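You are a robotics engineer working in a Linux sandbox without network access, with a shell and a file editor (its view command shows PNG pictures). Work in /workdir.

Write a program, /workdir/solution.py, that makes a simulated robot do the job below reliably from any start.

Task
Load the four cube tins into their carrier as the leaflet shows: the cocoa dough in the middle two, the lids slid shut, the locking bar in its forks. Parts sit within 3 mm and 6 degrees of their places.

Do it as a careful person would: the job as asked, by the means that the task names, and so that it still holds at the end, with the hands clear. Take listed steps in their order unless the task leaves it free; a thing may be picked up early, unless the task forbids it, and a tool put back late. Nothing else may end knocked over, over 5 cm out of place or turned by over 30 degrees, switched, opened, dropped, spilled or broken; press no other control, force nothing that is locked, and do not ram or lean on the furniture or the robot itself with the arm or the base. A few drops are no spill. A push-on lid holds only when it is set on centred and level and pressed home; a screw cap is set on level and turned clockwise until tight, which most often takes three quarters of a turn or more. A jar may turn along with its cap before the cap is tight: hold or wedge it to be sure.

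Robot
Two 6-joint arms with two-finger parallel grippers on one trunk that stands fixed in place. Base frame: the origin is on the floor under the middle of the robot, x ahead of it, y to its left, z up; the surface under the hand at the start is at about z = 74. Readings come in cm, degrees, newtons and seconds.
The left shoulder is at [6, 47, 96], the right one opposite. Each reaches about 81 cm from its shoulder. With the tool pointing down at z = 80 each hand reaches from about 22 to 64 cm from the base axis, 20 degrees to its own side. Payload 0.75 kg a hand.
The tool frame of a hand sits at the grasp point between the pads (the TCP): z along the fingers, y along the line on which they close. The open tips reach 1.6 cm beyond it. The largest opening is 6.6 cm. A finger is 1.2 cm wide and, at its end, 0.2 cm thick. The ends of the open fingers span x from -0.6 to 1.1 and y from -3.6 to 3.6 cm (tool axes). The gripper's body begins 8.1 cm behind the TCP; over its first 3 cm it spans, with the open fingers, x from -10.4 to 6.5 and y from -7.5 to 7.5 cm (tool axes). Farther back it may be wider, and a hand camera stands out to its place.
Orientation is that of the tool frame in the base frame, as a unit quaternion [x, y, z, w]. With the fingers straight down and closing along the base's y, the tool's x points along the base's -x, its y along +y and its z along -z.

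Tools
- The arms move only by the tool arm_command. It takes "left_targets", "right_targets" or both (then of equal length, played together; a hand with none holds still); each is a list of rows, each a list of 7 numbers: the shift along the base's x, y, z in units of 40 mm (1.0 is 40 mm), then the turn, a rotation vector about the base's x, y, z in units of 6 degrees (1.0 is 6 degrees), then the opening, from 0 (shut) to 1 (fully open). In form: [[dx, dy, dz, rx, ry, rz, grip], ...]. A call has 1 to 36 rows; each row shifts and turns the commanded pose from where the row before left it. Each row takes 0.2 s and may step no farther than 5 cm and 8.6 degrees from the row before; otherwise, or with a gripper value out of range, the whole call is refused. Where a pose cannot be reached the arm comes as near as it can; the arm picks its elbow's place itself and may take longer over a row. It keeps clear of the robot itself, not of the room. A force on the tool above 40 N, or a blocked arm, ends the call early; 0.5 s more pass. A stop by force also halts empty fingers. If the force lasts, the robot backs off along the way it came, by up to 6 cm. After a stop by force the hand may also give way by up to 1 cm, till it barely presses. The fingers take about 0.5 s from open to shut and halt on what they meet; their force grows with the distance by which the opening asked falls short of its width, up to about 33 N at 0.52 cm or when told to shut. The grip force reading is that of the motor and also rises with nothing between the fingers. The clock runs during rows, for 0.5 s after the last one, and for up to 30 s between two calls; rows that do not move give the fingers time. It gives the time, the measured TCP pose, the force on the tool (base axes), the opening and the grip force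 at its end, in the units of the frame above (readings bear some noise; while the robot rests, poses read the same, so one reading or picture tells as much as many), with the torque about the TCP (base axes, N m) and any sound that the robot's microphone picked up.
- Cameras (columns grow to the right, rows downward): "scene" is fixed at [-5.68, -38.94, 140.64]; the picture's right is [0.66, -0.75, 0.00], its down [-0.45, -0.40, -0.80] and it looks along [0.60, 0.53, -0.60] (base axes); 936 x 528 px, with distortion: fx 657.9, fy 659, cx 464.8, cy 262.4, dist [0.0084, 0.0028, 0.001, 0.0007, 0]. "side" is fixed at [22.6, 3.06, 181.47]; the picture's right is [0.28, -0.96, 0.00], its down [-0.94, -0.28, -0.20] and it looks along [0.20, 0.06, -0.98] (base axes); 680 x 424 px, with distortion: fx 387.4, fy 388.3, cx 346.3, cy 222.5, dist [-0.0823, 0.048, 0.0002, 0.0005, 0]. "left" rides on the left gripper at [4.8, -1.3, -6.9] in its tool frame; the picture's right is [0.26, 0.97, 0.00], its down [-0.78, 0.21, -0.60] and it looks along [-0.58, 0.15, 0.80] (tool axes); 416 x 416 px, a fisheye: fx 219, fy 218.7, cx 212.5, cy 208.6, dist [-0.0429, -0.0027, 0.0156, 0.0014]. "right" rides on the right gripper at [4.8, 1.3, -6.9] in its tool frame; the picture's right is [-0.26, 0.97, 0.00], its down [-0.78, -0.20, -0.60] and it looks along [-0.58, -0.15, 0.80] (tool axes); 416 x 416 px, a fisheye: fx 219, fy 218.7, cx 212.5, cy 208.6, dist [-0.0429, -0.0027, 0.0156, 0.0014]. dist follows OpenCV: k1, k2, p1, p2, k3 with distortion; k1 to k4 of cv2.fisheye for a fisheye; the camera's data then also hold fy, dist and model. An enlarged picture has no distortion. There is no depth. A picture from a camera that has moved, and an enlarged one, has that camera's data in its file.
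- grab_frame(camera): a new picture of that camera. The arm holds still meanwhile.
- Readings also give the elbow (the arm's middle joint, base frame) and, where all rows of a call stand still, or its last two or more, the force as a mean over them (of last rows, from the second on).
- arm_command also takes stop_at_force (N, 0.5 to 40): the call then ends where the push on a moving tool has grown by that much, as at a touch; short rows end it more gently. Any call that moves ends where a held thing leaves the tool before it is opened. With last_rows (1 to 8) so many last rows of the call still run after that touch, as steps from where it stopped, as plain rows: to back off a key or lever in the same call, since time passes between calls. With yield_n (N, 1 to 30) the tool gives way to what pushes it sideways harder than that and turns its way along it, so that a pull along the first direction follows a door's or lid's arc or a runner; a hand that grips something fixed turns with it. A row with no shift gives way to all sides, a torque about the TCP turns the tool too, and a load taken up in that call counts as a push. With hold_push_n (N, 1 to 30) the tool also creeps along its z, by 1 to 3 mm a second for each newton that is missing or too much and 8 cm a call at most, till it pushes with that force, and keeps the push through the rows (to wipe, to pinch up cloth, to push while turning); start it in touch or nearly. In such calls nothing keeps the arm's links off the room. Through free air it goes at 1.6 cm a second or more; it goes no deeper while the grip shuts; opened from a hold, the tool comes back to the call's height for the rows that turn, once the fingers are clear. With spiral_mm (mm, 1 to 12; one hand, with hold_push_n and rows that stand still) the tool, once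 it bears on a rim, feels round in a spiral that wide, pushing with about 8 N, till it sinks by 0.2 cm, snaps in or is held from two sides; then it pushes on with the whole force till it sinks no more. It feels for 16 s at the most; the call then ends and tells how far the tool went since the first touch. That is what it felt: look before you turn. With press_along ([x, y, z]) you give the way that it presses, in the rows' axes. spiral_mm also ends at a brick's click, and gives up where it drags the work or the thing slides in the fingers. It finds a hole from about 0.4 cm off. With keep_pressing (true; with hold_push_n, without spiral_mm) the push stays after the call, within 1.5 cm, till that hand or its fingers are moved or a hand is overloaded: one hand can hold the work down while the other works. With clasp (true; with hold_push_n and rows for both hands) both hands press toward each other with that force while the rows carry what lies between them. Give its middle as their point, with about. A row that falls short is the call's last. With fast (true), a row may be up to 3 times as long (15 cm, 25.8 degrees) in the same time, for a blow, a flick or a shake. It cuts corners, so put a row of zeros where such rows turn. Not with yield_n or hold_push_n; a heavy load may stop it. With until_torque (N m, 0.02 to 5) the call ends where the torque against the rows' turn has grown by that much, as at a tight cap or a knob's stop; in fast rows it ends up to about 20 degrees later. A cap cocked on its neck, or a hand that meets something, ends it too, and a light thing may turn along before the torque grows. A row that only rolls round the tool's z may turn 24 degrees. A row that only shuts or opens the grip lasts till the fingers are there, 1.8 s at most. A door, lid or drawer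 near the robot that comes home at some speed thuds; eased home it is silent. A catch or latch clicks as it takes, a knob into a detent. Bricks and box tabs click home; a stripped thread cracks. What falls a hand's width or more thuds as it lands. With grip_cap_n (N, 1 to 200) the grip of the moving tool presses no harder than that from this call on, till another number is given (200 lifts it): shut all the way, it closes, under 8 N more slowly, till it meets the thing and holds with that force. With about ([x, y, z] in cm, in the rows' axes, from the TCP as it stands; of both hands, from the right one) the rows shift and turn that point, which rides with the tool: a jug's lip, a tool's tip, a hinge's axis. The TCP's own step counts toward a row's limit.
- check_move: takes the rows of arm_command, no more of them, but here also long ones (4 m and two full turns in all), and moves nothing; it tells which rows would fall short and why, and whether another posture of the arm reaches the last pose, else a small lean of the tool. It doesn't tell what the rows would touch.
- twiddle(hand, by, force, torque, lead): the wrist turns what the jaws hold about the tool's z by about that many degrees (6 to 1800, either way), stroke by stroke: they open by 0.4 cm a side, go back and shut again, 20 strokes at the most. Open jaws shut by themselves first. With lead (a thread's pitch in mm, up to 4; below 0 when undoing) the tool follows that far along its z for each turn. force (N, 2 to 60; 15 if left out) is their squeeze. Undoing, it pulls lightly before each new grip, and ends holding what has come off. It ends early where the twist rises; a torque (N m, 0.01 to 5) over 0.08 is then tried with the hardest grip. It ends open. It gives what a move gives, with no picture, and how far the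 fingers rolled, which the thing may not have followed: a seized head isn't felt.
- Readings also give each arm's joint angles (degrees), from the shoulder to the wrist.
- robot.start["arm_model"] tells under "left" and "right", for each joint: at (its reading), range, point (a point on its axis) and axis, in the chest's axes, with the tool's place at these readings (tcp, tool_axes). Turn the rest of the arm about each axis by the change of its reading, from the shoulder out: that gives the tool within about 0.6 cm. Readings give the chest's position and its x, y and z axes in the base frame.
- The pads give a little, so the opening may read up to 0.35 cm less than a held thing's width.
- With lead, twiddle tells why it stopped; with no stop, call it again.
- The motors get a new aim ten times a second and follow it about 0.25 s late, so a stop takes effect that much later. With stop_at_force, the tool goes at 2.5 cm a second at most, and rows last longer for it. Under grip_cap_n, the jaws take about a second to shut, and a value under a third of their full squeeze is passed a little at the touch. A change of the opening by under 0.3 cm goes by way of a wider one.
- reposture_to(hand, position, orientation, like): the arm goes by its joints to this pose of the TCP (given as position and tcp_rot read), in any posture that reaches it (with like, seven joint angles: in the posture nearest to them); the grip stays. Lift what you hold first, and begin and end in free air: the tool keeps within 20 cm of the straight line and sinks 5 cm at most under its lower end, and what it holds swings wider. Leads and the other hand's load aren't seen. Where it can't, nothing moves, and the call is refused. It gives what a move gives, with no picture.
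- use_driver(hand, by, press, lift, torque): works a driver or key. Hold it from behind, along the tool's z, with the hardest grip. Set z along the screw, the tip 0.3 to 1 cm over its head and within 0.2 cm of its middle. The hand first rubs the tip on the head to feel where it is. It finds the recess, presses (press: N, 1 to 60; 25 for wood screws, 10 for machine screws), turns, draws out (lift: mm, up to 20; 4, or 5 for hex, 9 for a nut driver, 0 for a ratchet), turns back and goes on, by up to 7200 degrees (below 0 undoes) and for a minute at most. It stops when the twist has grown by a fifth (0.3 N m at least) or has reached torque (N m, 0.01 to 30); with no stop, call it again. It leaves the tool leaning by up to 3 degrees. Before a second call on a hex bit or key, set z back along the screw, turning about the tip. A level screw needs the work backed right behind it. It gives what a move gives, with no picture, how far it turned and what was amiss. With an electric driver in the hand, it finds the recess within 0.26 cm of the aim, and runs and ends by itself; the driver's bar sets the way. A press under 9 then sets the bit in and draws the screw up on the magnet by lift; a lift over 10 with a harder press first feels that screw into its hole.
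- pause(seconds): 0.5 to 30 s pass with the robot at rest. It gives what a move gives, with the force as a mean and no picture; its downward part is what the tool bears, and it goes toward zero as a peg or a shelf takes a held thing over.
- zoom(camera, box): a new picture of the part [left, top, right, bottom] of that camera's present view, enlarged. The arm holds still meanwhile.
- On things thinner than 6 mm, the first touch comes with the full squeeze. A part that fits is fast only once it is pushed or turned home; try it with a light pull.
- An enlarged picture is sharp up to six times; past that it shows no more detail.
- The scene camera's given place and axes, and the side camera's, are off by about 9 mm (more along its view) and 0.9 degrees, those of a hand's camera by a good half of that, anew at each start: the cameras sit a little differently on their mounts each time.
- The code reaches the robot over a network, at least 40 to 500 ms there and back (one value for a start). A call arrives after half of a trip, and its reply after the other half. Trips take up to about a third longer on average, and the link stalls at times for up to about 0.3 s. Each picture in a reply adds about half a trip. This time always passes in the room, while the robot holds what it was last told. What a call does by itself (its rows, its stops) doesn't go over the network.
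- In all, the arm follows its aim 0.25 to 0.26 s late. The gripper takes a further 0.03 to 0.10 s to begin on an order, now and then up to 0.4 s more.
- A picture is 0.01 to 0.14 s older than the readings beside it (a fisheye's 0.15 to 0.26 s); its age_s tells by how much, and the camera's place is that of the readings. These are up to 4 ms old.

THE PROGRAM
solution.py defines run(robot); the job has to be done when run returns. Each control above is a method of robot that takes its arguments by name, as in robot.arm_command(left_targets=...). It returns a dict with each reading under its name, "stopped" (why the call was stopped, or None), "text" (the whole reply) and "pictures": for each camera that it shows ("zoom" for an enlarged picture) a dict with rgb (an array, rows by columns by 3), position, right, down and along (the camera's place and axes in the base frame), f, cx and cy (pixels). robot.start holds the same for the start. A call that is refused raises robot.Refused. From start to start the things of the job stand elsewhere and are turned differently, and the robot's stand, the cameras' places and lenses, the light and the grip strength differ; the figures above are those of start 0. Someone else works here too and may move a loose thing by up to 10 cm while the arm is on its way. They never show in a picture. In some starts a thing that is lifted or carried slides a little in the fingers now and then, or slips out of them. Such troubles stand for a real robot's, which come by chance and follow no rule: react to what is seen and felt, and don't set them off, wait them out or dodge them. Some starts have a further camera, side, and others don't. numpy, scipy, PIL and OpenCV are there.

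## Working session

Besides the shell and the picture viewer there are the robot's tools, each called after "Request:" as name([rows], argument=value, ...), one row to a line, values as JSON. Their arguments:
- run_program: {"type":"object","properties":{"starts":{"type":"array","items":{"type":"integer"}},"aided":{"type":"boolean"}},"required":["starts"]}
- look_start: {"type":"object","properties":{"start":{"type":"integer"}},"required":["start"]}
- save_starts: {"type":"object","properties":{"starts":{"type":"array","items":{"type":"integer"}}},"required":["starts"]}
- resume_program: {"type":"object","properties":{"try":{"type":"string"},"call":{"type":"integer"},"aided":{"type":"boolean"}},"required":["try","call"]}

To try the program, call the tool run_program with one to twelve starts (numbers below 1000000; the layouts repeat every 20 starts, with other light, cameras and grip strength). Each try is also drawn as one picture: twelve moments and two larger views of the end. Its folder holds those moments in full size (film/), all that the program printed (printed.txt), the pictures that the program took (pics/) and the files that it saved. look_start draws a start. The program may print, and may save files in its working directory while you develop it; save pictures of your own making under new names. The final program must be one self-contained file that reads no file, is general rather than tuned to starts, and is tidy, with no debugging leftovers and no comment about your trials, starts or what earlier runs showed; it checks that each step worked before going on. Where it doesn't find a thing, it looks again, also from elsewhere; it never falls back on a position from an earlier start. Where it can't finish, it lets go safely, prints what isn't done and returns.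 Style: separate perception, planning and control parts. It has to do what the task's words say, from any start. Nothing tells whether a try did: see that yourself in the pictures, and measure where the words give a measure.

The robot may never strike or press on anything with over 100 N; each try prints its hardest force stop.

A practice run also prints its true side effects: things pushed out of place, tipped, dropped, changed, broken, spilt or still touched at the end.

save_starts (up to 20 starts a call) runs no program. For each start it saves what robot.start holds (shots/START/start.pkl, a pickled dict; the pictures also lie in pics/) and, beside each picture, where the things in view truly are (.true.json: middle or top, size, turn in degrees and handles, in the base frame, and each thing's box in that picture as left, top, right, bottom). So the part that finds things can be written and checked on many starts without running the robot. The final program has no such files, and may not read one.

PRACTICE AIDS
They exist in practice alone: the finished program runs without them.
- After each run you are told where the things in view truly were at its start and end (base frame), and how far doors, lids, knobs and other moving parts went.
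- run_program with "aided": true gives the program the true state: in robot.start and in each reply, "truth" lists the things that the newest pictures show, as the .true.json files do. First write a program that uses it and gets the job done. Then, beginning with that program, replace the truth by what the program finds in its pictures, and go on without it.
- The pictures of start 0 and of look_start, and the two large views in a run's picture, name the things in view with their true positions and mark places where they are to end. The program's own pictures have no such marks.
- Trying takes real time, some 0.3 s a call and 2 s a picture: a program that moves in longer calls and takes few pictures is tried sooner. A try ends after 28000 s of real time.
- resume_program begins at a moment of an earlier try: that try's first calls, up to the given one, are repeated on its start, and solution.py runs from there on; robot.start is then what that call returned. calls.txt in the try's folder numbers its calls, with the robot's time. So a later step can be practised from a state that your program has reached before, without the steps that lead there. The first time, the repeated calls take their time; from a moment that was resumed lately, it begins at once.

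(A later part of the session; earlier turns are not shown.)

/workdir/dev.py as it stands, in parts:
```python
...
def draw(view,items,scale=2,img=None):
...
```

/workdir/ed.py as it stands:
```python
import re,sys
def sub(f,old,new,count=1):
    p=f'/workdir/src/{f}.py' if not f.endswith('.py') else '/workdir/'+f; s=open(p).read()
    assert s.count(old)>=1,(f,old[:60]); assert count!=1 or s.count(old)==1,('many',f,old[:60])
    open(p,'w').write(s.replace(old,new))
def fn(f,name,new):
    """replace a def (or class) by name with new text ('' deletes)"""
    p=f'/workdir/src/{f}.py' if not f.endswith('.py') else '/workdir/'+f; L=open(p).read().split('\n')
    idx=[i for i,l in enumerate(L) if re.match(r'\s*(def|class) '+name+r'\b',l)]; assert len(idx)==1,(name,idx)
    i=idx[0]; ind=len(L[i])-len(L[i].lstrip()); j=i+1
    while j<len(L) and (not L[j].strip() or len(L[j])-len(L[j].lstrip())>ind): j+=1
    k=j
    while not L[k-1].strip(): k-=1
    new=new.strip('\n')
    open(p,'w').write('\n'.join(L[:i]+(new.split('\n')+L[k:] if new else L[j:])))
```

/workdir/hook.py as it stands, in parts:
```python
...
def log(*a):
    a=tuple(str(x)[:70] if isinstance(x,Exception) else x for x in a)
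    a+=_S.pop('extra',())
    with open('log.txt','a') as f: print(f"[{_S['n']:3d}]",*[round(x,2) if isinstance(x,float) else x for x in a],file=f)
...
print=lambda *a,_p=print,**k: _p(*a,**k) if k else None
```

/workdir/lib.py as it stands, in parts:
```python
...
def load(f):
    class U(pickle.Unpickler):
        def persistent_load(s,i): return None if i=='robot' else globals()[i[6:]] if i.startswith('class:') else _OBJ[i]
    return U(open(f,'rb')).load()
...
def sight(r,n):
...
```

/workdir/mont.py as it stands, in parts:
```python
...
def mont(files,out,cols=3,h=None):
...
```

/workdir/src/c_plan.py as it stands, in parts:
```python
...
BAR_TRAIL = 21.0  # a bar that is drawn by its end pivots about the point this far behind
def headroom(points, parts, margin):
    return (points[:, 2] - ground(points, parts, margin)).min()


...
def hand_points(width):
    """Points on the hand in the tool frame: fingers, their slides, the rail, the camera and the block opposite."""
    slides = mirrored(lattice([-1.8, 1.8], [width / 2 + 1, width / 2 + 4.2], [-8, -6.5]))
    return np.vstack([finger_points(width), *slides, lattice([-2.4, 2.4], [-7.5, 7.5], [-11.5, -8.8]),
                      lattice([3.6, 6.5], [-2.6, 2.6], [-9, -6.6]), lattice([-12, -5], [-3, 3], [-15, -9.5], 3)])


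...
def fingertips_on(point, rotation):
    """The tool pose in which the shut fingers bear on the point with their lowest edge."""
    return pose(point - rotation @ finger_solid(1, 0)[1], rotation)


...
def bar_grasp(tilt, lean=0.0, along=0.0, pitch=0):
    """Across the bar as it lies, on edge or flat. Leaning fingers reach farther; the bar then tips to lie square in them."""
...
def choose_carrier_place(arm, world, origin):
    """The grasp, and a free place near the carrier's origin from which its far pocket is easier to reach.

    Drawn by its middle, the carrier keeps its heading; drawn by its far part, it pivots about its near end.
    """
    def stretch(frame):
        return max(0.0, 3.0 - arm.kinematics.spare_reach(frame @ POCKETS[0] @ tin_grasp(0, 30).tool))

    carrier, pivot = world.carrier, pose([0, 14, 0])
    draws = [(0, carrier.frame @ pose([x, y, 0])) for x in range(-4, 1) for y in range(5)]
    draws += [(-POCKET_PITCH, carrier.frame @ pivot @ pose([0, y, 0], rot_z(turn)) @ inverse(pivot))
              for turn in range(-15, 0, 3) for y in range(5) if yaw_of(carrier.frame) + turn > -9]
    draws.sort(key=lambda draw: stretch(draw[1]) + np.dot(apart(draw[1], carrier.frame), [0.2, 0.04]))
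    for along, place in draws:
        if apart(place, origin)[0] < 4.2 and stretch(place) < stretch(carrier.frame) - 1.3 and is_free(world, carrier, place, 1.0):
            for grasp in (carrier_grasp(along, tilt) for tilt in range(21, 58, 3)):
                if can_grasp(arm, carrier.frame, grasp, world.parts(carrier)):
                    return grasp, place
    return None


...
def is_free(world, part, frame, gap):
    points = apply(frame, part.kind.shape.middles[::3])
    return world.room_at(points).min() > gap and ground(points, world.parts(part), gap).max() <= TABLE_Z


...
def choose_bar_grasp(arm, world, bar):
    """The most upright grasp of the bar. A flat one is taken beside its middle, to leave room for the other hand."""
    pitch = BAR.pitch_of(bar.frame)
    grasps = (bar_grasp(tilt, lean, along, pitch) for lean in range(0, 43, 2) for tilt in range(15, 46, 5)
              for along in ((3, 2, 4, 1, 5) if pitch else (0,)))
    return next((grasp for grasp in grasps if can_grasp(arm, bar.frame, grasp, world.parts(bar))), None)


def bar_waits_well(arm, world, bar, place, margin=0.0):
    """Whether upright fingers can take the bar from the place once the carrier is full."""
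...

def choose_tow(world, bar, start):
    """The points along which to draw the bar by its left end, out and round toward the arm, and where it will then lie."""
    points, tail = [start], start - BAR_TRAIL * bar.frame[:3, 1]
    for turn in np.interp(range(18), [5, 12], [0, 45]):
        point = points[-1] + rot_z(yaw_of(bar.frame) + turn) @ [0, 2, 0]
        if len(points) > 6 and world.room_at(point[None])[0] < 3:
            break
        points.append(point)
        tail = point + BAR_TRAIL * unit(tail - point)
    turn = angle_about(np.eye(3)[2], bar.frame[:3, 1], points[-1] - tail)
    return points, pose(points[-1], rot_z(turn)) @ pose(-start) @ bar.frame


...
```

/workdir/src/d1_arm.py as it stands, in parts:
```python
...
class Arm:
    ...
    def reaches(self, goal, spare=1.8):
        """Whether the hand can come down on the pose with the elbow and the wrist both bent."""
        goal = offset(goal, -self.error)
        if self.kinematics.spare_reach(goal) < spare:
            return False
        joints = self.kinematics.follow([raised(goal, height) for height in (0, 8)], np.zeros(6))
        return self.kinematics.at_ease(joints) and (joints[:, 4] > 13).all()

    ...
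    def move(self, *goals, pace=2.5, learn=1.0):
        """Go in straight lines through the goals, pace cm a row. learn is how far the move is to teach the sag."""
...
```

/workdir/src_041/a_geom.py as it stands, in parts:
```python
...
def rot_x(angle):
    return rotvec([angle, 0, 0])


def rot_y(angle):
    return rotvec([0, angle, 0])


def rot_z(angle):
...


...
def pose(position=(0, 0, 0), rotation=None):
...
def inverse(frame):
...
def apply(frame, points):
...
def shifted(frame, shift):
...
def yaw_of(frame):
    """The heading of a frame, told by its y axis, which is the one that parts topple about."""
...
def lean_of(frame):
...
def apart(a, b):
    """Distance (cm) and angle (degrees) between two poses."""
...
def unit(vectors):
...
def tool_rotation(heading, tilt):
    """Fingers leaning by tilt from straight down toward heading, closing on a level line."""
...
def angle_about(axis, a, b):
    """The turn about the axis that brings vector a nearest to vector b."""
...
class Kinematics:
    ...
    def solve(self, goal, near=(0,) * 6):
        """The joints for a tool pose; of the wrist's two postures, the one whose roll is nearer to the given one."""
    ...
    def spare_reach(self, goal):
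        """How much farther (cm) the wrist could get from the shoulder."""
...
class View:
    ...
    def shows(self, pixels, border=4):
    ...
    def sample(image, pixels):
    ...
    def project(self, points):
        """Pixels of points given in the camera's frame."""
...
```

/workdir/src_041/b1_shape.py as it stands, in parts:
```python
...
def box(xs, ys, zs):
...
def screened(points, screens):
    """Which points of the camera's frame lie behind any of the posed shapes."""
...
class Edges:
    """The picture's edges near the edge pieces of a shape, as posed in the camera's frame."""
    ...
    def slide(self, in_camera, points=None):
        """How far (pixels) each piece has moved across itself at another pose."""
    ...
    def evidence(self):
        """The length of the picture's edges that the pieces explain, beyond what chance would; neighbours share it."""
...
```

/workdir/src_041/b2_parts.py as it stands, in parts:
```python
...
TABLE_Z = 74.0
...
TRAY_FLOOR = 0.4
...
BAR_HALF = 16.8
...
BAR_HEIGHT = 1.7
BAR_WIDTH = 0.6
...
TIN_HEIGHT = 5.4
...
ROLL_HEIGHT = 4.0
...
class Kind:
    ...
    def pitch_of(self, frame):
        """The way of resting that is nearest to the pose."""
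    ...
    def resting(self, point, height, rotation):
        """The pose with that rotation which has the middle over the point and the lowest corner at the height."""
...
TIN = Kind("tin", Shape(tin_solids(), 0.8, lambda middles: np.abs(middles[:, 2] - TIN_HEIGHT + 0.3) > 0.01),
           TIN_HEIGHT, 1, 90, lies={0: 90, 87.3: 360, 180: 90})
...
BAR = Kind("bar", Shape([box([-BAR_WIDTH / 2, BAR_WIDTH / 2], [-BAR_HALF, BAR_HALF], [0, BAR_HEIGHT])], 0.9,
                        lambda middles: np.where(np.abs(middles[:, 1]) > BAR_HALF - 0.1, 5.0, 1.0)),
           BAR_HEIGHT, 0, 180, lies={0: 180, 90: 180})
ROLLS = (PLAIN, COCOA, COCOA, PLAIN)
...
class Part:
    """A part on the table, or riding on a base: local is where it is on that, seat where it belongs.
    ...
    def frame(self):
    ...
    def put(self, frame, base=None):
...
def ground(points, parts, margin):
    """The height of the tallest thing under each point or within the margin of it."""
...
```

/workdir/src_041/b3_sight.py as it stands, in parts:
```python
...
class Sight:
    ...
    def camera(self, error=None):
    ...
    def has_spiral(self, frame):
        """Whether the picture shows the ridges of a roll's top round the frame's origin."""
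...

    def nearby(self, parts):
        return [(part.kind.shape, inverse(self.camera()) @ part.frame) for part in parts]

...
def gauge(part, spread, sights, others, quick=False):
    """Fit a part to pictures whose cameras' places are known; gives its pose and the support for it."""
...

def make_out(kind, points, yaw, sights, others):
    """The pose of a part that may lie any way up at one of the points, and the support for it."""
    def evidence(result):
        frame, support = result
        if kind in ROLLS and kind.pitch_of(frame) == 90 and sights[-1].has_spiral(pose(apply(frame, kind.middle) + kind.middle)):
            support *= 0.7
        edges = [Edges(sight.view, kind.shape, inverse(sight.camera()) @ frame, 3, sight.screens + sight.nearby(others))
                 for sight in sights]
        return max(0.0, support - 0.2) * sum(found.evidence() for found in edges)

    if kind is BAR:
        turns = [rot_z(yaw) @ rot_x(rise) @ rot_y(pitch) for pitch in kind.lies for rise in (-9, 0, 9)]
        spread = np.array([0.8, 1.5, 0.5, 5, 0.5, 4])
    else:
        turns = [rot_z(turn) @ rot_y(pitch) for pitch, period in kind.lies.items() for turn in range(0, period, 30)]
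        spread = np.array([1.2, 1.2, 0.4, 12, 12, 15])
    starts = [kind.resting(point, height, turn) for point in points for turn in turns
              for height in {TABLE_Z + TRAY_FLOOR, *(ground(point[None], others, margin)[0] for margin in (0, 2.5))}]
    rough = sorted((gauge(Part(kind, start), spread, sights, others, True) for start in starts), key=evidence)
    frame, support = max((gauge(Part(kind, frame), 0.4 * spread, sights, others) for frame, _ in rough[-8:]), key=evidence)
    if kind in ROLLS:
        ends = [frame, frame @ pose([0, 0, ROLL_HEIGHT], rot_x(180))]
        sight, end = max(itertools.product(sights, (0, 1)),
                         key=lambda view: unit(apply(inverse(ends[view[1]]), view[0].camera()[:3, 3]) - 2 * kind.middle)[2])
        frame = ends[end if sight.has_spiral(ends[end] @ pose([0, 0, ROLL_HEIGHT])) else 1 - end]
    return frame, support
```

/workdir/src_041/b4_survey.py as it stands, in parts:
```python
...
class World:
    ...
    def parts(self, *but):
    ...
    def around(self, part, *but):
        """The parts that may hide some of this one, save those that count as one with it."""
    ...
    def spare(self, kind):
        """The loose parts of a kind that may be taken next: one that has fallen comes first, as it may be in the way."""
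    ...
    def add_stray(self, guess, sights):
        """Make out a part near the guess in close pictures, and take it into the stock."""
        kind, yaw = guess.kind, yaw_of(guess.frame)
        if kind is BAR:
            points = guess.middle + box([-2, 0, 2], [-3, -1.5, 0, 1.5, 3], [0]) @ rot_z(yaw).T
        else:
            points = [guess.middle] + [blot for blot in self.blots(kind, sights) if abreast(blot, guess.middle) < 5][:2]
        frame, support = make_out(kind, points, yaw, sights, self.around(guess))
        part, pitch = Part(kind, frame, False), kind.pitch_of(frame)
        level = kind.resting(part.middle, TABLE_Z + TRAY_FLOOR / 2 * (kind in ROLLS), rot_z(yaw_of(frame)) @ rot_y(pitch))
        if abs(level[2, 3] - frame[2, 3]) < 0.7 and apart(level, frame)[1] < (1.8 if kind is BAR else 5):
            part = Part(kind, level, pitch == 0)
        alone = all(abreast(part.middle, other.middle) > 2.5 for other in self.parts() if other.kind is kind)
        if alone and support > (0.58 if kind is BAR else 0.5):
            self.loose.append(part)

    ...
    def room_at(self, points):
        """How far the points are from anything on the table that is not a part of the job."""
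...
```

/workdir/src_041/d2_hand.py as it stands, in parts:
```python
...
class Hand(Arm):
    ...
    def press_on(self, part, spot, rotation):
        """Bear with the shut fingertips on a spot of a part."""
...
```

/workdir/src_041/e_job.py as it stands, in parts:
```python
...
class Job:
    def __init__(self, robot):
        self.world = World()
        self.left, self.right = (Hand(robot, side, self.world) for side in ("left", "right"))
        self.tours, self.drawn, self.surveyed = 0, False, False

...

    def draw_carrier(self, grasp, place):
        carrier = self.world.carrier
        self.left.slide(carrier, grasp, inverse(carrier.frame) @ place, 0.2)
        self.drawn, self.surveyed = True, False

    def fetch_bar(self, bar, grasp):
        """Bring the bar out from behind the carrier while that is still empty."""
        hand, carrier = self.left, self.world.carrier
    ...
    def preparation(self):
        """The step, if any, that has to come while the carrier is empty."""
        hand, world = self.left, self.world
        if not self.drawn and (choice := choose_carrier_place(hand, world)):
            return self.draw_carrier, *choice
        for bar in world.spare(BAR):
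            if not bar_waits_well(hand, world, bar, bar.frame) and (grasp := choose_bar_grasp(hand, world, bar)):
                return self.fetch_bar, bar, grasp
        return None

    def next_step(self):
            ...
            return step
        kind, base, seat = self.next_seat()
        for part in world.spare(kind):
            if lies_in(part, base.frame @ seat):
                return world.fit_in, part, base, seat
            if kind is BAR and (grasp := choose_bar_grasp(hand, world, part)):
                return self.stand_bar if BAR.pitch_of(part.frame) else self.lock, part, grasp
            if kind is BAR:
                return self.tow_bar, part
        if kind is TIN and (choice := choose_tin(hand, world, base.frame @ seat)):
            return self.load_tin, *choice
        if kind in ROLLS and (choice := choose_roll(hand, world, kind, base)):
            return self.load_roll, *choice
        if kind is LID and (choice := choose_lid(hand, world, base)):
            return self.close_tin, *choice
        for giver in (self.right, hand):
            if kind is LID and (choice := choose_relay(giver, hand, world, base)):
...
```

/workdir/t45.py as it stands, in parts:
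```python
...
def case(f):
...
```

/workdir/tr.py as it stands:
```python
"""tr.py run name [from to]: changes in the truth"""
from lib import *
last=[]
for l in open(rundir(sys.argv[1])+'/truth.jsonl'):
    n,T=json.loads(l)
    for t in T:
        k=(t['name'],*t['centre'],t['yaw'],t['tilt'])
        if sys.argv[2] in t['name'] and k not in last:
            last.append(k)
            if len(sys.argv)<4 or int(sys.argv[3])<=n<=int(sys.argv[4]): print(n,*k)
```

View /workdir/pics/a.png

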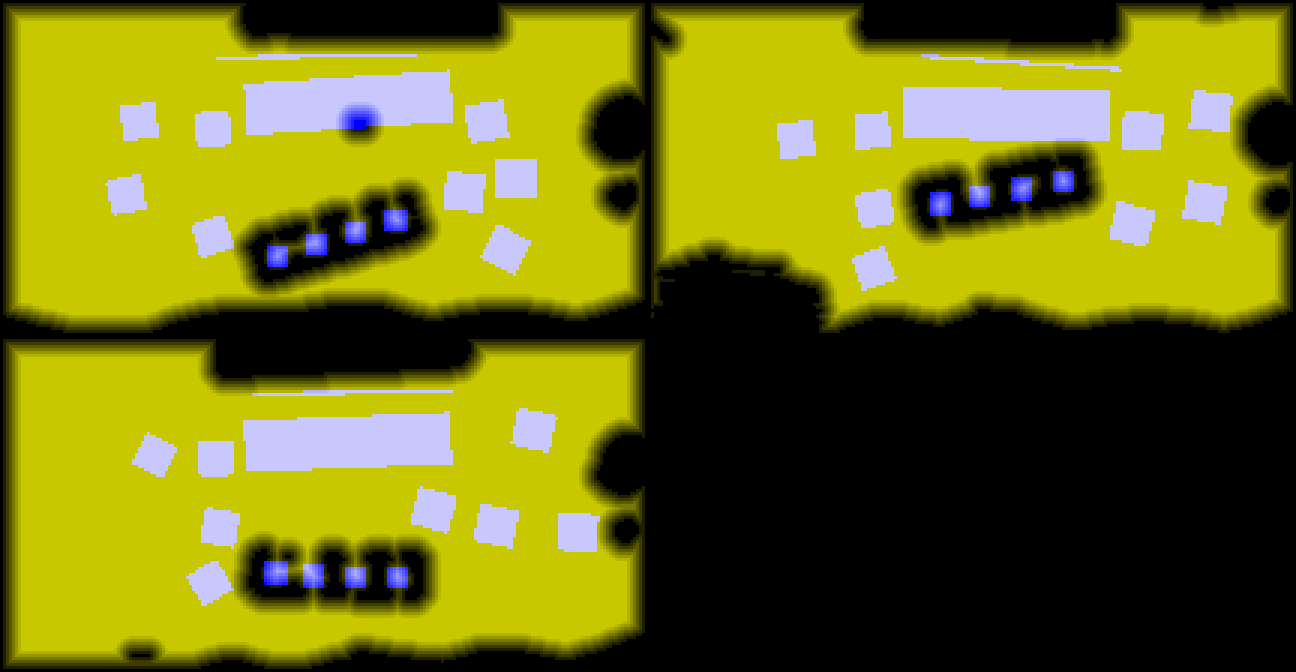

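```bash
cd /workdir && export OMP_NUM_THREADS=1 OPENBLAS_NUM_THREADS=1; python3 - <<'E'
from ed import *
sub('c_plan','''        if apart(place, origin)[0] < 4.2 and stretch(place) < stretch(carrier.frame) - 1.3 and is_free(world, carrier, place, 1.0):
''','''        if apart(place, origin)[0] < leash and stretch(place) < stretch(carrier.frame) - 1.3 and is_free(world, carrier, place, 1.0):
''')
sub('c_plan','''    carrier, pivot = world.carrier, pose([0, 14, 0])
''','''    carrier, pivot, leash = world.carrier, pose([0, 14, 0]), max(4.2, apart(world.carrier.frame, origin)[0])
''')
sub('e_job','self.tours, self.drawn, self.surveyed = 0, False, False','self.tours, self.drawn_from, self.surveyed = 0, [], False')
fn('e_job','draw_carrier','''
    def draw_carrier(self, grasp, place):
        carrier, start = self.world.carrier, self.world.carrier.frame
        self.left.slide(carrier, grasp, inverse(start) @ place, 0.2)
        self.drawn_from.append(start)
        self.surveyed = False
''')
sub('e_job','''        if not self.drawn and (choice := choose_carrier_place(hand, world)):
''','''        if len(self.drawn_from) < 3 and (choice := choose_carrier_place(hand, world, [*self.drawn_from, world.carrier.frame][0])):
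''')
fn('c_plan','choose_tow','''
def choose_tow(arm, world, bar):
    """How to draw the bar by its left end, out and round toward the arm.

    Gives the spot on the bar, the tool's rotation, the spot's path, and where the bar will then lie.
    """
    def clearance(rotation):
        tools = [fingertips_on(point, rotation) for point in points]
        room = headroom(np.vstack([apply(tool, hand_points(0)[hand_points(0)[:, 2] < -1]) for tool in tools]), others, 0.8)
        return min(room, 1.5) - 0.02 * (180 - lean_of(tools[0])) - 10 * (not arm.reaches(tools[0], 2.5))

    spot = BAR.middle + [0, BAR_HALF - 2.0, 0] + bar.frame[2, :3] * [BAR_WIDTH / 2, 0, BAR_HEIGHT / 2]
    points, others = [apply(bar.frame, spot)], world.parts(bar)
    tail = points[0] - BAR_TRAIL * bar.frame[:3, 1]
    for turn in np.interp(range(18), [5, 12], [0, 45]):
        point = points[-1] + rot_z(yaw_of(bar.frame) + turn) @ [0, 2, 0]
        if len(points) > 6 and world.room_at(point[None])[0] < 3:
            break
        points.append(point)
        tail = point + BAR_TRAIL * unit(tail - point)
    rotation = max((rot_y(-lean) @ tool_rotation(heading, tilt) for heading in (-90, -70, -50)
                    for lean in range(0, 41, 5) for tilt in (5, 15, 25)), key=clearance)
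    turn = rot_z(angle_about(np.eye(3)[2], bar.frame[:3, 1], points[-1] - tail))
    return spot, rotation, points, pose(points[-1], turn) @ pose(-points[0]) @ bar.frame
''')
fn('e_job','tow_bar','''
    def tow_bar(self, bar, spot, rotation, points, place):
        """Draw a bar that the fingers cannot get round into the open, with their tips pressed on its end."""
        hand = self.left
        hand.press_on(bar, spot, rotation)
        bar.put(place)
        bar.sound = self.surveyed = False
        hand.move(*(shifted(hand.tool, point - points[0] - [0, 0, 0.4]) for point in points), pace=0.7, learn=0)
''')
sub('e_job','return self.tow_bar, part','return self.tow_bar, part, *choose_tow(hand, world, part)')
E
cat > t63.py <<'E'
from lib import *
for f in ['041_start28/state749','041_start29/state519','041_start32/state618']:
    r=f.split('/')[0]
    n=[int(l[1:4]) for l in open(f'runs/{r}/log.txt') if '== tow_bar' in l][0]
    j=load(f'runs/{r}/state{n}.pkl')[1]; W=j.world; bar=W.spare(BAR)[0]
    spot,R,P,pl=choose_tow(j.left,W,bar); T=fingertips_on(P[0],R)
    print(r,n,bar.middle,P[0],len(P),'z',R[:,2],'y',R[:,1],j.left.reaches(T,2.5),j.left.kinematics.solve(T),j.left.kinematics.solve(fingertips_on(P[-1],R)),headroom(apply(T,hand_points(0)[hand_points(0)[:,2]<-1]),W.parts(bar),.8),apply(pl,BAR.middle),yaw_of(pl))
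E
python3 t63.py; ./lg 041_start32 720 732 1
```

```text
041_start28 749 [ 65.83  16.21  74.30] [ 66.84  30.98  74.60] 19 z [ 0.22 -0.40 -0.89] y [ 0.94  0.34  0.08] True [  8.35  60.63  51.44  26.53  53.68 -75.96] [ -27.77   49.05   75.26   31.95   59.18 -116.39] 0.8988031969148551 [ 61.18  49.29  74.30] 20.434164295687882
041_start29 464 [ 62.36  20.24  74.85] [ 64.02  34.94  75.70] 19 z [ 0.09 -0.09 -0.99] y [ 1.00  0.00  0.09] True [ 11.18  58.69  49.38   4.25  66.13 -80.60] [ -24.72   46.00   74.80    7.86   56.98 -119.14] 2.965305554560274 [ 59.18  53.49  74.85] 17.88708019460667
041_start32 559 [ 68.14  23.49  74.30] [ 67.89  38.28  74.60] 19 z [ 0.26 -0.09 -0.96] y [ 0.97  0.00  0.26] True [  7.88  59.31  51.66   3.58  53.56 -84.57] [ -28.62   43.41   84.04   17.01   42.94 -130.86] 3.5445351955397086 [ 60.69  56.05  74.30] 25.30403650839448
041_start32
[728] STRAY bar [56.88 18.80 74.65] lean 90 sup .73 true [58.7, 53.8, 74.3] 90
[729] survey missing []
[729] == tow_bar 12 t 1577.2 real 1507
[730] l grip .0 -> .02
[731] STOPPED stopped in row 16 (left hand): the force on the tool passed its limit at 40 N (the reading [3.1, -.1, -1.3]
[731] SETBACK stopped in row 16 (left hand): the force on the tool passed its limit
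[731] == start_afresh 12 t 1584.2 real 1510
```

```bash
cd /workdir && export OMP_NUM_THREADS=1 OPENBLAS_NUM_THREADS=1; ./lg 041_start29 24 80 | grep -v ' r grip'; python3 tr.py 041_start29 bar | head; cat > t63.py <<'E'
from lib import *
r='041_start29'
for n in [int(l[1:4]) for l in open(f'runs/{r}/log.txt') if '== load_tin 0' in l or '== tow_bar' in l][:2]:
    j=load(f'runs/{r}/state{n}.pkl')[1]; W=j.world; bar=W.spare(BAR)[0]
    print(n,bar.middle,lean_of(bar.frame),yaw_of(bar.frame),W.carrier.frame[:3,3],yaw_of(W.carrier.frame),bar_waits_well(j.left,W,bar,bar.frame),choose_bar_grasp(j.left,W,bar) is not None)
    g=bar_grasp(15); pts=apply(bar.frame@g.tool,hand_points(g.opening)); h=pts[:,2]-ground(pts,W.parts(bar),.15); print(h.min(),hand_points(g.opening)[h.argmin()],j.left.kinematics.spare_reach(bar.frame@g.tool))
E
python3 t63.py
```

```text
041_start29
[24] survey missing []
[24] == fetch_bar 0 t 53.8 real 124
[25] l grip 2.6 -> 2.61
[27] l bar .71 tip [-.62 .35 3.67]
[29] l bar .69 tip [.03 -.17 3.52]
[31] l bar .67 tip [.12 -.11 3.01]
[33] l bar .74 tip [-.12 .14 .98]
[35] l grip .0 -> .54
[38] SETBACK injected drop
[38] == start_afresh 0 t 110.5 real 150
[44] HOLD bar dtip [.07 -.26 .06] turn [.20 21.80 -1.56] .53
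[44] SETBACK the bar slipped out of the fingers
[44] == start_afresh 0 t 118.8 real 155
[52] l grip 6.6 -> 6.56
[74] STRAY bar [62.36 20.24 74.70] lean 1 sup .67 true [62.4, 20.4, 74.8] 0
[75] survey missing []
[75] == load_tin 0 t 238.2 real 305
[76] l grip 6.6 -> 6.56
[78] l tin .74 tip [-.72 .07 8.26]
[80] l tin .75 tip [-.46 -.01 6.61]
10 locking bar 67.4 18.6 74.8 -93.0 0
37 locking bar 67.1 18.8 76.1 -93.0 21
44 locking bar 62.4 20.4 74.8 -97.0 0
491 locking bar 63.8 35.4 74.6 -97.0 76
538 locking bar 63.9 35.3 74.5 -97.0 75
562 locking bar 65.0 35.0 74.5 -95.0 73
573 locking bar 65.1 34.9 74.5 -95.0 73
606 locking bar 65.1 35.0 74.5 -95.0 74
630 locking bar 66.1 34.6 74.5 -93.0 73
647 locking bar 67.1 34.2 74.3 -91.0 90
75 [ 62.36  20.24  74.85] 8.537736462515939e-07 -6.444890977334994 [ 56.57  17.45  74.00] -6.821738731080299 False False
-0.6619341547140323 [ 1.04 -1.78  1.00] -0.3471062575761863
464 [ 62.36  20.24  74.85] 8.537736462515939e-07 -6.444890977334994 [ 56.88  17.31  74.00] -5.955021975644881 False False
-5.3096765576468385 [ 0.92 -1.52  1.60] -0.3471062575761863
```

```bash
cd /workdir && export OMP_NUM_THREADS=1 OPENBLAS_NUM_THREADS=1; cat t45.py | head -50; cat > t64.py <<'E'
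from lib import *
r='041_start27'; j=load(f'runs/{r}/state139.pkl')[1]; g=[p for p in j.world.loose if not p.sound and p.kind is TIN][0]
SH=[sight(r,n) for n in (172,174,176)]; S=[s for s,h in SH]; W=SH[0][1].world
o=W.around(g)
def ev(frame,support):
    edges=[Edges(s.view,TIN.shape,inverse(s.camera())@frame,3,s.screens+s.nearby(o)) for s in S]
    return (support-.2)*sum(e.evidence() for e in edges)
ims=[]
for f,s in (gauge(g,[.5,.5,.4,5,5,6],S,o),make_out(TIN,[g.middle],0,S,o)):
    print(apply(f,TIN.middle),lean_of(f),s,ev(f,s))
    ims+=[draw(x.view,[(TIN.shape,inverse(x.camera())@f,(0,255,0))],1.3)[:400] for x in S]
mont(ims,'pics/a.png',3)
E
python3 t64.py
```

```text
"""make_out on the drop data"""
from lib import *
from multiprocessing import Pool
def case(f):
    r=f.split('/')[1]; part,t,ns=load(f); SH=[sight(r,n) for n in ns]; W=SH[0][1].world; S=[s for s,h in SH]
    T={(u['name'],*u['centre']):u for s,h in SH for u in h.truth}
    fixed=[]
    for p in W.loose:
        if p.kind.name=='x':
            u=min(T.values(),key=lambda u:np.hypot(*(u['centre'][:2]-p.frame[:2,3])))
            if u['name'] not in KINDS or u['centre']==t['centre']: continue
            k=KINDS[u['name']]; p=Part(k,pose([*u['centre'][:2],max(74,u['foot_top_z'][0])],rot_z(u['yaw']+90)))
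        fixed.append(p)
    W.loose=fixed
    return part,t,S,W
def one(f):
    part,t,S,W=case(f); k=part.kind; t0=time.time(); guess=part.frame
    if k is not BAR: guess=pose(np.array(t['centre'])+[1,-1,0]-k.middle)
    R=[]; import lib; lib.make_out=lambda *a: (R.append(make_out(*a)),R[0])[1]; W.add_stray(Part(k,guess),S); frame,sup=R[0]; c=apply(frame,[0,0,t['size'][2]/2])-t['centre']; dl=lean_of(frame)-t['tilt']
    if k is BAR: dl=min(dl,180-lean_of(frame)-t['tilt'],key=abs)
    bad=np.abs(c).max()>.9 or abs(dl)>7 or sup<.5
    if bad or os.environ.get('V'): print(f[5:-4],k.name,t['tilt'],'%.0f'%dl,c,'%.2f'%sup,round(time.time()-t0),flush=True)
    im=draw(S[0].view,[(k.shape,inverse(S[0].camera())@frame)],1)[:300,50:370].copy(); cv2.putText(im,f[5:-4],(3,290),0,.45,(255,0,255))
    return bad,im,sup,dl,time.time()-t0
if __name__=='__main__':
    F=sorted(f for p in sys.argv[1:] for f in glob.glob(f'runs/{p}*/drop*.pkl' if '/' not in p else f'runs/{p}.pkl')); R=Pool(2).map(one,F,1)
    print(len(R),'bad',sum(r[0] for r in R),np.percentile([r[2:] for r in R if not r[0]] or [[0]],[0,10,50,90,100],axis=0).T)
    mont([r[1] for r in R if r[0] or os.environ.get('V')][:12] or [R[0][1]],'pics/a.png',6)
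[ 62.87   6.40  77.85] 18.222032367874924 0.599661370492123 11.995013374349206
[ 62.84   6.37  77.86] 72.91176870027843 0.6589901994667552 14.52762563117364
```

View /workdir/pics/a.png

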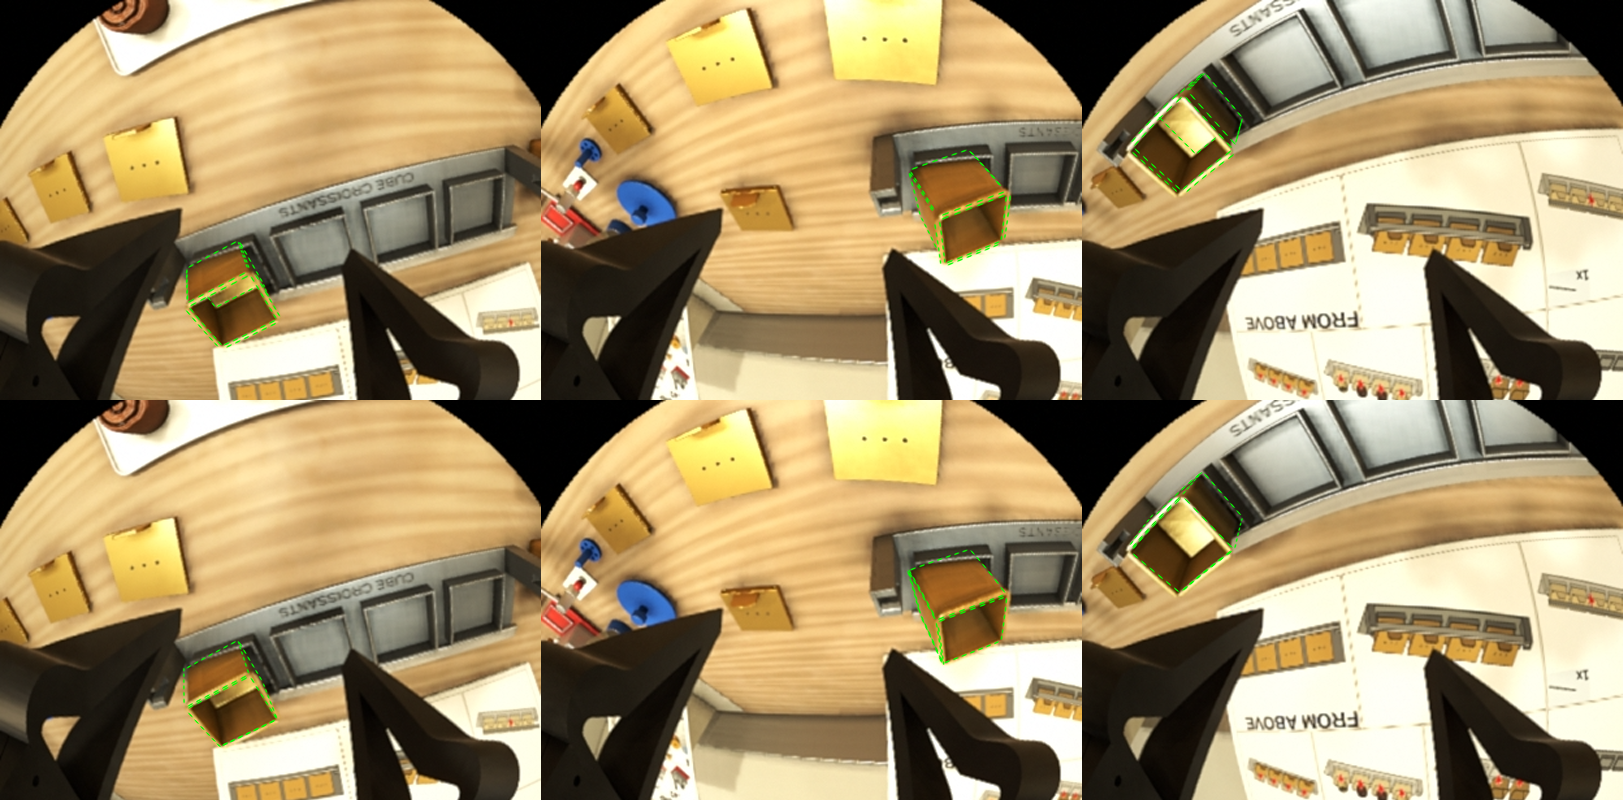

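```bash
cd /workdir && export OMP_NUM_THREADS=1 OPENBLAS_NUM_THREADS=1; sed -n '/^class Edges/,$p' src/b1_shape.py; ls runs/*/drop*.pkl | cut -d/ -f2 | cut -c1-3 | uniq -c
```

```text
class Edges:
    """The picture's edges near the edge pieces of a shape, as posed in the camera's frame."""

    PEAKS = 6

    def __init__(self, view, shape, in_camera, reach, screens=()):
        self.view = view
        shown, outline = shape.visible(inverse(in_camera)[:3, 3])
        points = apply(in_camera, shape.middles)
        shown[shown] = ~screened(points[shown], screens)
        centres = view.project(points)
        halves = view.project(apply(in_camera, shape.middles + shape.halves)) - centres
        shown &= view.shows(centres) & (points[:, 2] > 1) & (np.linalg.norm(halves, axis=1) > 0.8)
        self.index = np.flatnonzero(shown)
        self.points, self.outline = shape.middles[shown], outline[shown]
        self.centres, halves = centres[shown], halves[shown]
        self.normals = unit(halves[:, ::-1] * [1, -1])
        self.weights = np.minimum(np.linalg.norm(halves, axis=1) / 4, 1) * np.where(self.outline, 1.0, 0.6) * shape.worth[shown]
        self.offsets = np.zeros((len(self.points), self.PEAKS))
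        self.strengths = np.zeros_like(self.offsets)
        if len(self.points):
            self._find_peaks(halves, int(np.ceil(reach)) + 2)

    def _find_peaks(self, halves, reach):
        across = np.arange(-reach, reach + 1.0)
        along = np.linspace(-0.8, 0.8, 7)
        spots = (self.centres[:, None, None] + across[None, :, None, None] * self.normals[:, None, None]
                 + along[None, None, :, None] * halves[:, None, None])
        strips = self.view.sample(self.view.tones, spots.reshape(len(spots), -1, 2)).reshape(*spots.shape[:3], 3)
        slopes = (strips[:, 2:] - strips[:, :-2]) / 2
        response = np.linalg.norm(slopes.mean(2), axis=-1)
        low, middle, high = response[:, :-2], response[:, 1:-1], response[:, 2:]
        peaks = np.where((middle >= low) & (middle > high), middle, 0)
        places = across[2:-2] + np.clip(0.5 * (low - high) / np.minimum(low - 2 * middle + high, -1e-9), -0.5, 0.5)
        nearby = ndimage.maximum_filter1d(middle, 7, axis=1)
        peaks = peaks ** 2 / (peaks ** 2 + EDGE_CONTRAST ** 2) * peaks / (nearby + 1e-9)
        best = np.argsort(-peaks * np.exp(-(places / reach) ** 2), axis=1)[:, :self.PEAKS]
        self.offsets = np.take_along_axis(places, best, 1)
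        self.strengths = np.take_along_axis(peaks, best, 1)

    def slide(self, in_camera, points=None):
        """How far (pixels) each piece has moved across itself at another pose."""
        pixels = self.view.project(apply(in_camera, self.points if points is None else points))
        return ((pixels - self.centres) * self.normals).sum(1)

    def match(self, slide, blur):
        """For each piece: its miss (pixels), the trust in it, and its support."""
        misses = self.offsets - slide[:, None]
        likely = self.strengths * np.exp(-0.5 * (misses / blur) ** 2)
        total = likely.sum(1)
        return (likely * misses).sum(1) / (total + 1e-9), self.weights * total / (total + 0.15), likely.max(1)

    def evidence(self):
        """The length of the picture's edges that the pieces explain, beyond what chance would; neighbours share it."""
        borne = self.match(np.zeros(len(self.points)), 1.5)[2]
        crowd = np.exp(-((self.centres[:, None] - self.centres) ** 2).sum(2) / 18).sum(1)
        return ((borne - 0.35) * self.weights / crowd).sum()

    def support(self, in_camera, blur):
        return (self.match(self.slide(in_camera), blur)[2] * self.weights).sum() / (self.weights.sum() + 2)


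EDGE_CONTRAST = 0.035


def nudge(values):
    return pose(values[:3], rotvec(values[3:]))


def nudged(frame, about, values):
    """The frame, shifted along and turned about level axes of its own heading through one of its points."""
    level = pose(apply(frame, about), rot_z(yaw_of(frame)))
    return level @ nudge(values) @ inverse(level) @ frame


def fit(shape, looks, spread, reach, start=None, finest=1.0):
    """Adjust some values till the shape lies on the edges of one or more pictures.

    Each look is (view, place, screens): place turns the values into the shape's pose in that camera's frame, and
    screens may hide it. spread is the expected size of each value, reach the first search width (pixels).
    Gives the values and the share of the edges that the pictures bear out.
    """
    spread = np.asarray(spread, float)
    values = np.zeros(len(spread)) if start is None else np.array(start, float)
    steps = 0.01 * np.eye(len(values))
    blur = max(reach / 2, finest)
    while True:
        found = [(Edges(view, shape, place(values), 2.5 * blur, screens), place) for view, place, screens in looks]
        if min(len(edges.points) for edges, _ in found) < 6:
            return values, 0.0
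        slopes = [np.stack([edges.slide(place(values + step)) / 0.01 for step in steps], 1) for edges, place in found]
        change = np.zeros(len(values))
        for _ in range(6):
            stiffness, pull = np.diag(2 / spread ** 2), -2 * (values + change) / spread ** 2
            for (edges, _), slope in zip(found, slopes):
                miss, trust, _ = edges.match(slope @ change, blur)
                weighted = slope.T * trust / blur ** 2
                stiffness, pull = stiffness + weighted @ slope, pull + weighted @ miss
            change += np.linalg.solve(stiffness, pull)
        values = values + change
        if blur <= finest:
            return values, float(np.mean([edges.support(place(values), 1.2 * finest) for edges, place in found]))
        blur = max(blur * 0.6, finest)


def search(shape, looks, spread, draws=1500, rivals=4):
    """Like fit, but from anywhere within the spread: the best of many drawn values are refined."""
    spread = np.asarray(spread, float)
    rest = np.zeros(len(spread))
    found = []
    for view, place, screens in looks:
        edges = Edges(view, shape, place(rest), 3, screens)
        if len(edges.points) < 6:
            return rest, 0.0
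        slopes = np.stack([edges.slide(place(step)) / 0.01 for step in 0.01 * np.diag(spread)], 1)
        reach = int(np.clip(2.2 * np.median(np.linalg.norm(slopes, axis=1)), 6, 45))
        found.append((Edges(view, shape, place(rest), reach, screens), slopes, reach))
    chance = np.random.default_rng(0)
    best = rest[None]
    for width in (1.0, 0.4, 0.15):
        drawn = best[np.arange(draws) % len(best)] + width * chance.normal(size=(draws, len(rest)))
        score = -0.004 * (drawn ** 2).sum(1)
        for edges, slopes, reach in found:
            misses = edges.offsets[:, None] - np.arange(-2 * reach, 2 * reach + 1)[None, :, None]
            table = (edges.strengths[:, None] * np.exp(-0.5 * (misses / max(1.5, width * reach / 8)) ** 2)).max(2)
            slides = np.clip(np.rint(slopes @ drawn.T).astype(int) + 2 * reach, 0, 4 * reach)
            score += edges.weights @ np.take_along_axis(table, slides, 1) / edges.weights.sum() / len(found)
        ranked = drawn[np.argsort(-score)[:300]]
        best = ranked[distinct(ranked @ found[0][1].T, 2.5, 30)]
    starts = [rest, *(best[:rivals] * spread)]
    sharp = max((fit(shape, looks, spread, 5, start) for start in starts),
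                key=lambda result: result[1] - 0.003 * ((result[0] / spread) ** 2).sum())
    broad = fit(shape, looks, spread, 7, sharp[0])
    return broad if broad[1] > sharp[1] - 0.03 else sharp


def distinct(rows, gap, most):
    """Indices of the first rows that differ from one another by more than the gap."""
    kept = [0]
    for i, row in enumerate(rows):
        if len(kept) < most and ((rows[kept] - row) ** 2).mean(1).min() > gap ** 2:
            kept.append(i)
    return kept
     31 033
     18 034
```

```bash
cd /workdir && export OMP_NUM_THREADS=1 OPENBLAS_NUM_THREADS=1; python3 - <<'E'
from ed import *
fn('b3_sight','make_out','''
def make_out(kind, points, yaw, sights, others):
    """The pose of a part that may lie any way up at one of the points, and the support for it."""
    def evidence(result, witnesses=sights):
        frame, support = result
        if kind in ROLLS and kind.pitch_of(frame) == 90 and sights[-1].has_spiral(pose(apply(frame, kind.middle) + kind.middle)):
            support *= 0.7
        edges = [Edges(sight.view, kind.shape, inverse(sight.camera()) @ frame, 3, sight.screens + sight.nearby(others))
                 for sight in witnesses]
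        return max(0.0, support - 0.2) * sum(found.evidence() for found in edges)

    def ranked(starts):
        return sorted((gauge(Part(kind, start), spread, sights, others, True) for start in starts), key=evidence)

    def detail(frame):
        """The evidence with each picture fitted by itself, which lets thin edges count."""
        return sum(evidence(gauge(Part(kind, frame), 0.25 * spread, [sight], others), [sight]) for sight in sights)

    if kind is BAR:
        turns = [rot_z(yaw) @ rot_x(rise) @ rot_y(pitch) for pitch in kind.lies for rise in (-9, 0, 9)]
        spread = np.array([0.8, 1.5, 0.5, 5, 0.5, 4])
    else:
        turns = [rot_z(turn) @ rot_y(pitch) for pitch, period in kind.lies.items() for turn in range(0, period, 30)]
        spread = np.array([1.2, 1.2, 0.4, 12, 12, 15])
    rough = ranked(kind.resting(point, height, turn) for point in points for turn in turns
                   for height in {TABLE_Z + TRAY_FLOOR, *(ground(point[None], others, margin)[0] for margin in (0, 2.5))})
    if kind is BAR:
        rough = ranked(frame @ pose([0, along, 0]) for frame, _ in rough[-3:] for along in range(-20, 21, 2))
    frame, support = max((gauge(Part(kind, frame), 0.4 * spread, sights, others) for frame, _ in rough[-8:]), key=evidence)
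    if kind is TIN:
        frame = max((frame @ pose(kind.middle, turn) @ pose(-kind.middle)
                     for turn in (*map(rot_y, range(0, 360, 90)), rot_x(90), rot_x(-90))), key=detail)
        frame = min((frame @ pose(rotation=rot_z(spin)) for spin in range(0, 360, 90)), key=lambda frame: frame[2, 0])
    if kind in ROLLS:
        ends = [frame, frame @ pose([0, 0, ROLL_HEIGHT], rot_x(180))]
        sight, end = max(itertools.product(sights, (0, 1)),
                         key=lambda view: unit(apply(inverse(ends[view[1]]), view[0].camera()[:3, 3]) - 2 * kind.middle)[2])
        frame = ends[end if sight.has_spiral(ends[end] @ pose([0, 0, ROLL_HEIGHT])) else 1 - end]
    return frame, support
''')
sub('b4_survey',"box([-2, 0, 2], [-3, -1.5, 0, 1.5, 3], [0])","box([-5, -3.3, -1.6, 0, 1.6, 3.3], [0], [0])")
sub('b4_survey','''        if alone and support > (0.58 if kind is BAR else 0.5):
''','''        edges = apply(frame, kind.shape.middles)
        buried = (edges[:, 2] < ground(edges, [self.carrier, *self.loaded], -0.1) - 1.5).mean() > 0.04
        if alone and (support > 0.58 and not buried if kind is BAR else support > 0.5):
''')
E
python3 t64.py; (time python3 t45.py 033 034) 2>&1 | tail -20
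```

```text
[ 62.87   6.40  77.85] 18.222032367874924 0.599661370492123 11.995013374349206
[ 62.84   6.37  77.86] 72.91176870027843 0.6589901994667552 14.52762563117364
033_start12/drop177 cocoa roll 105 -7 [ 0.11  0.31  0.33] 0.69 2
033_start2/drop159 cocoa roll 83 17 [-0.19 -0.07  0.24] 0.67 2
033_start9/drop156 cocoa roll 0 14 [-0.04 -0.26 -0.86] 0.56 1
034_start3/drop140 bar 11 79 [-2.07 -4.09 -4.35] 0.75 7
034_start9/drop70 tin 88 2 [ 1.00 -1.00  0.03] 0.00 1
49 bad 5 [[ 0.54  0.64  0.70  0.80  0.86]
 [-5.68 -0.73  0.60  2.36  4.15]
 [ 1.07  1.18  2.75  4.60  5.60]]

real	1m7.478s
user	2m10.891s
sys	0m0.099s
```

```bash
cd /workdir && export OMP_NUM_THREADS=1 OPENBLAS_NUM_THREADS=1; cat > t65.py <<'E'
from t45 import *
def faces(frame,S,o):
    out=[]
    for turn in (*map(rot_y, range(0, 360, 90)), rot_x(90), rot_x(-90)):
        F=frame@pose(TIN.middle,turn)@pose(TIN.middle); vals=[]
        d=0
        for s in S:
            G=F@pose(-2*TIN.middle); f,sp=gauge(Part(TIN,G),.25*np.array([1.2, 1.2, 0.4, 12, 12, 15]),[s],o)
            d+=(sp-.2)*Edges(s.view,TIN.shape,inverse(s.camera())@f,3,s.screens+s.nearby(o)).evidence()
            c=unit(apply(inverse(F),s.camera()[:3,3]))[2]
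            if c<.35: continue
            pts=box(np.linspace(-1.9,1.9,13),np.linspace(-1.9,1.9,13),[0]); P=apply(inverse(s.camera())@F,pts); px=s.view.project(P)
            ok=s.view.shows(px)&~screened(P,s.screens+s.nearby(o))
            if ok.mean()<.95: continue
            g=s.view.sample(s.view.tones,px.reshape(13,13,2)).mean(2)
            vals.append('%.0f'%(100*np.percentile(np.abs(ndimage.laplace(g))[1:-1,1:-1],92)))
        out.append('%.1f:'%d+','.join(vals))
    return '  '.join(out)
def one(f):
    part,t,S,W=case(f)
    if part.kind is not TIN: return
    o=W.around(Part(TIN,pose(t['centre']-TIN.middle))); fr_,sup=make_out(TIN,[np.array(t['centre'])],0,S,o)
    print(f[5:-4],t['tilt'],'%.0f'%lean_of(fr_),faces(fr_,S,o),flush=True)
if __name__=='__main__':
    Pool(2).map(one,sorted(glob.glob('runs/03[34]*/drop*.pkl')),1)
    r='041_start27'; j=load(f'runs/{r}/state139.pkl')[1]; g=[p for p in j.world.loose if not p.sound and p.kind is TIN][0]
    SH=[sight(r,n) for n in (172,174,176)]; S=[s for s,h in SH]; o=SH[0][1].world.around(g)
    print(faces(gauge(g,[.5,.5,.4,5,5,6],S,o)[0],S,o))
E
python3 t65.py
```

```text
034_start12/drop105 0 0 28.7:85,64,90  24.9:  22.2:  24.9:  24.7:  24.8:4
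034_start12/drop59 8 8 36.6:67,43,80  16.8:  17.2:  21.6:5  22.2:  21.0:10
034_start12/drop81 0 0 36.2:64,76,97  25.7:  24.7:  29.0:  25.0:4  24.9:
034_start15/drop118 0 1 27.0:38,40,56  24.7:  15.1:  26.6:  20.0:4,3  21.7:
034_start15/drop48 0 0 33.8:76,99,98  21.4:  22.3:  24.8:  22.5:  23.3:
034_start15/drop72 0 1 38.0:61,81,63  23.9:  20.1:  24.4:  25.3:6  25.7:
034_start3/drop112 0 1 28.8:72,37,49  24.3:  19.1:  23.1:  23.1:  22.8:3
034_start15/drop94 0 0 25.4:77,50,99  24.0:  19.0:  24.6:3  23.7:  24.2:
034_start3/drop46 87 92 18.7:  13.3:  17.5:  8.9:2,4  16.4:  14.3:2,2
034_start3/drop68 10 10 32.1:61,29,58  25.5:  16.7:  21.8:6  24.2:  24.3:
034_start3/drop90 0 0 33.8:61,52,67  22.8:  21.6:  24.4:  24.1:  24.8:4
034_start9/drop116 20 19 28.2:12,72,17  24.1:  17.2:  22.4:3  23.1:5,4  22.1:
034_start9/drop70 88 90 0.2:  0.1:  -0.0:  0.2:  0.0:  0.0:
034_start9/drop48 9 9 29.4:85,33,94  20.8:  20.0:  19.0:8  23.3:  22.6:
034_start9/drop92 0 0 31.1:35,81,68  22.5:  18.0:  22.8:  22.8:  21.8:5
17.3:34,13,84  19.3:  17.5:  16.1:6,9  20.9:  17.2:
```

```bash
cd /workdir && export OMP_NUM_THREADS=1 OPENBLAS_NUM_THREADS=1; python3 - <<'E'
from ed import *
sub('b3_sight','''    def detail(frame):
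        """The evidence with each picture fitted by itself, which lets thin edges count."""
        return sum(evidence(gauge(Part(kind, frame), 0.25 * spread, [sight], others), [sight]) for sight in sights)

''','''    def openness(frame):
        """A tin's mouth shows inner edges, its other faces are blank, and a face that is not seen may be either."""
        seen = [sight.roughness(frame @ pose([0, 0, TIN_HEIGHT]), others) for sight in sights]
        return max(seen) or 0.2, evidence((frame, 1))

''')
sub('b3_sight','key=detail)','key=openness)')
sub('b3_sight','''    def nearby(self, parts):''','''    def roughness(self, frame, others):
        """How strong the picture's edges are on a square round the frame's origin; 0 if that is not in plain view."""
        in_camera, steps = inverse(self.camera()) @ frame, np.linspace(-1.9, 1.9, 13)
        points = apply(in_camera, box(steps, steps, [0]))
        pixels = self.view.project(points)
        shown = self.view.shows(pixels) & ~screened(points, self.screens + self.nearby(others))
        if shown.mean() < 0.95 or unit(in_camera[:3, 3]) @ in_camera[:3, 2] > -0.35:
            return 0.0
        greys = self.view.sample(self.view.tones, pixels.reshape(13, 13, 2)).mean(2)
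        return np.percentile(np.abs(ndimage.laplace(greys))[1:-1, 1:-1], 92)

    def nearby(self, parts):''')
E
python3 t64.py; V=1 python3 t45.py 034_start3/drop140 034_start3/drop46; python3 - <<'E'
from t45 import *
part,t,S,W=case('runs/034_start3/drop140.pkl'); print(part.middle,yaw_of(part.frame),t,W.carrier.frame[:3,3],len(W.loaded),[(p.kind.name,p.middle) for p in W.around(part)])
E
```

```text
[ 62.87   6.40  77.85] 18.222032367874924 0.599661370492123 11.995013374349206
[ 62.84   6.37  77.86] 17.301207553876353 0.6589901994667552 11.903715511074184
034_start3/drop46 tin 87 2 [-0.03  0.06  0.22] 0.68 3
034_start3/drop140 bar 11 79 [-2.07 -4.09 -4.35] 0.75 9
2 bad 1 [[ 0.68  0.68  0.68  0.68  0.68]
 [ 1.85  1.85  1.85  1.85  1.85]
 [ 3.24  3.24  3.24  3.24  3.24]]
[ 58.39  22.88  85.16] -2.3758990717790565 {'name': 'locking bar', 'centre': [58.4, 22.5, 79.2], 'size': [33.6, 0.6, 1.7], 'yaw': -91.0, 'tilt': 11, 'foot_top_z': [75.3, 83.1]} [ 59.77  17.90  74.00] 0 [('carrier', array([ 59.77,  17.90,  74.93])), ('plain roll', array([ 44.11,  22.76,  76.40])), ('plain roll', array([ 44.14,  29.70,  76.40])), ('cocoa roll', array([ 43.96,  15.82,  76.40])), ('cocoa roll', array([ 43.81,   8.76,  76.40])), ('tin', array([ 50.80,  28.40,  76.70])), ('tin', array([ 64.50,  43.10,  76.70]))]
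```

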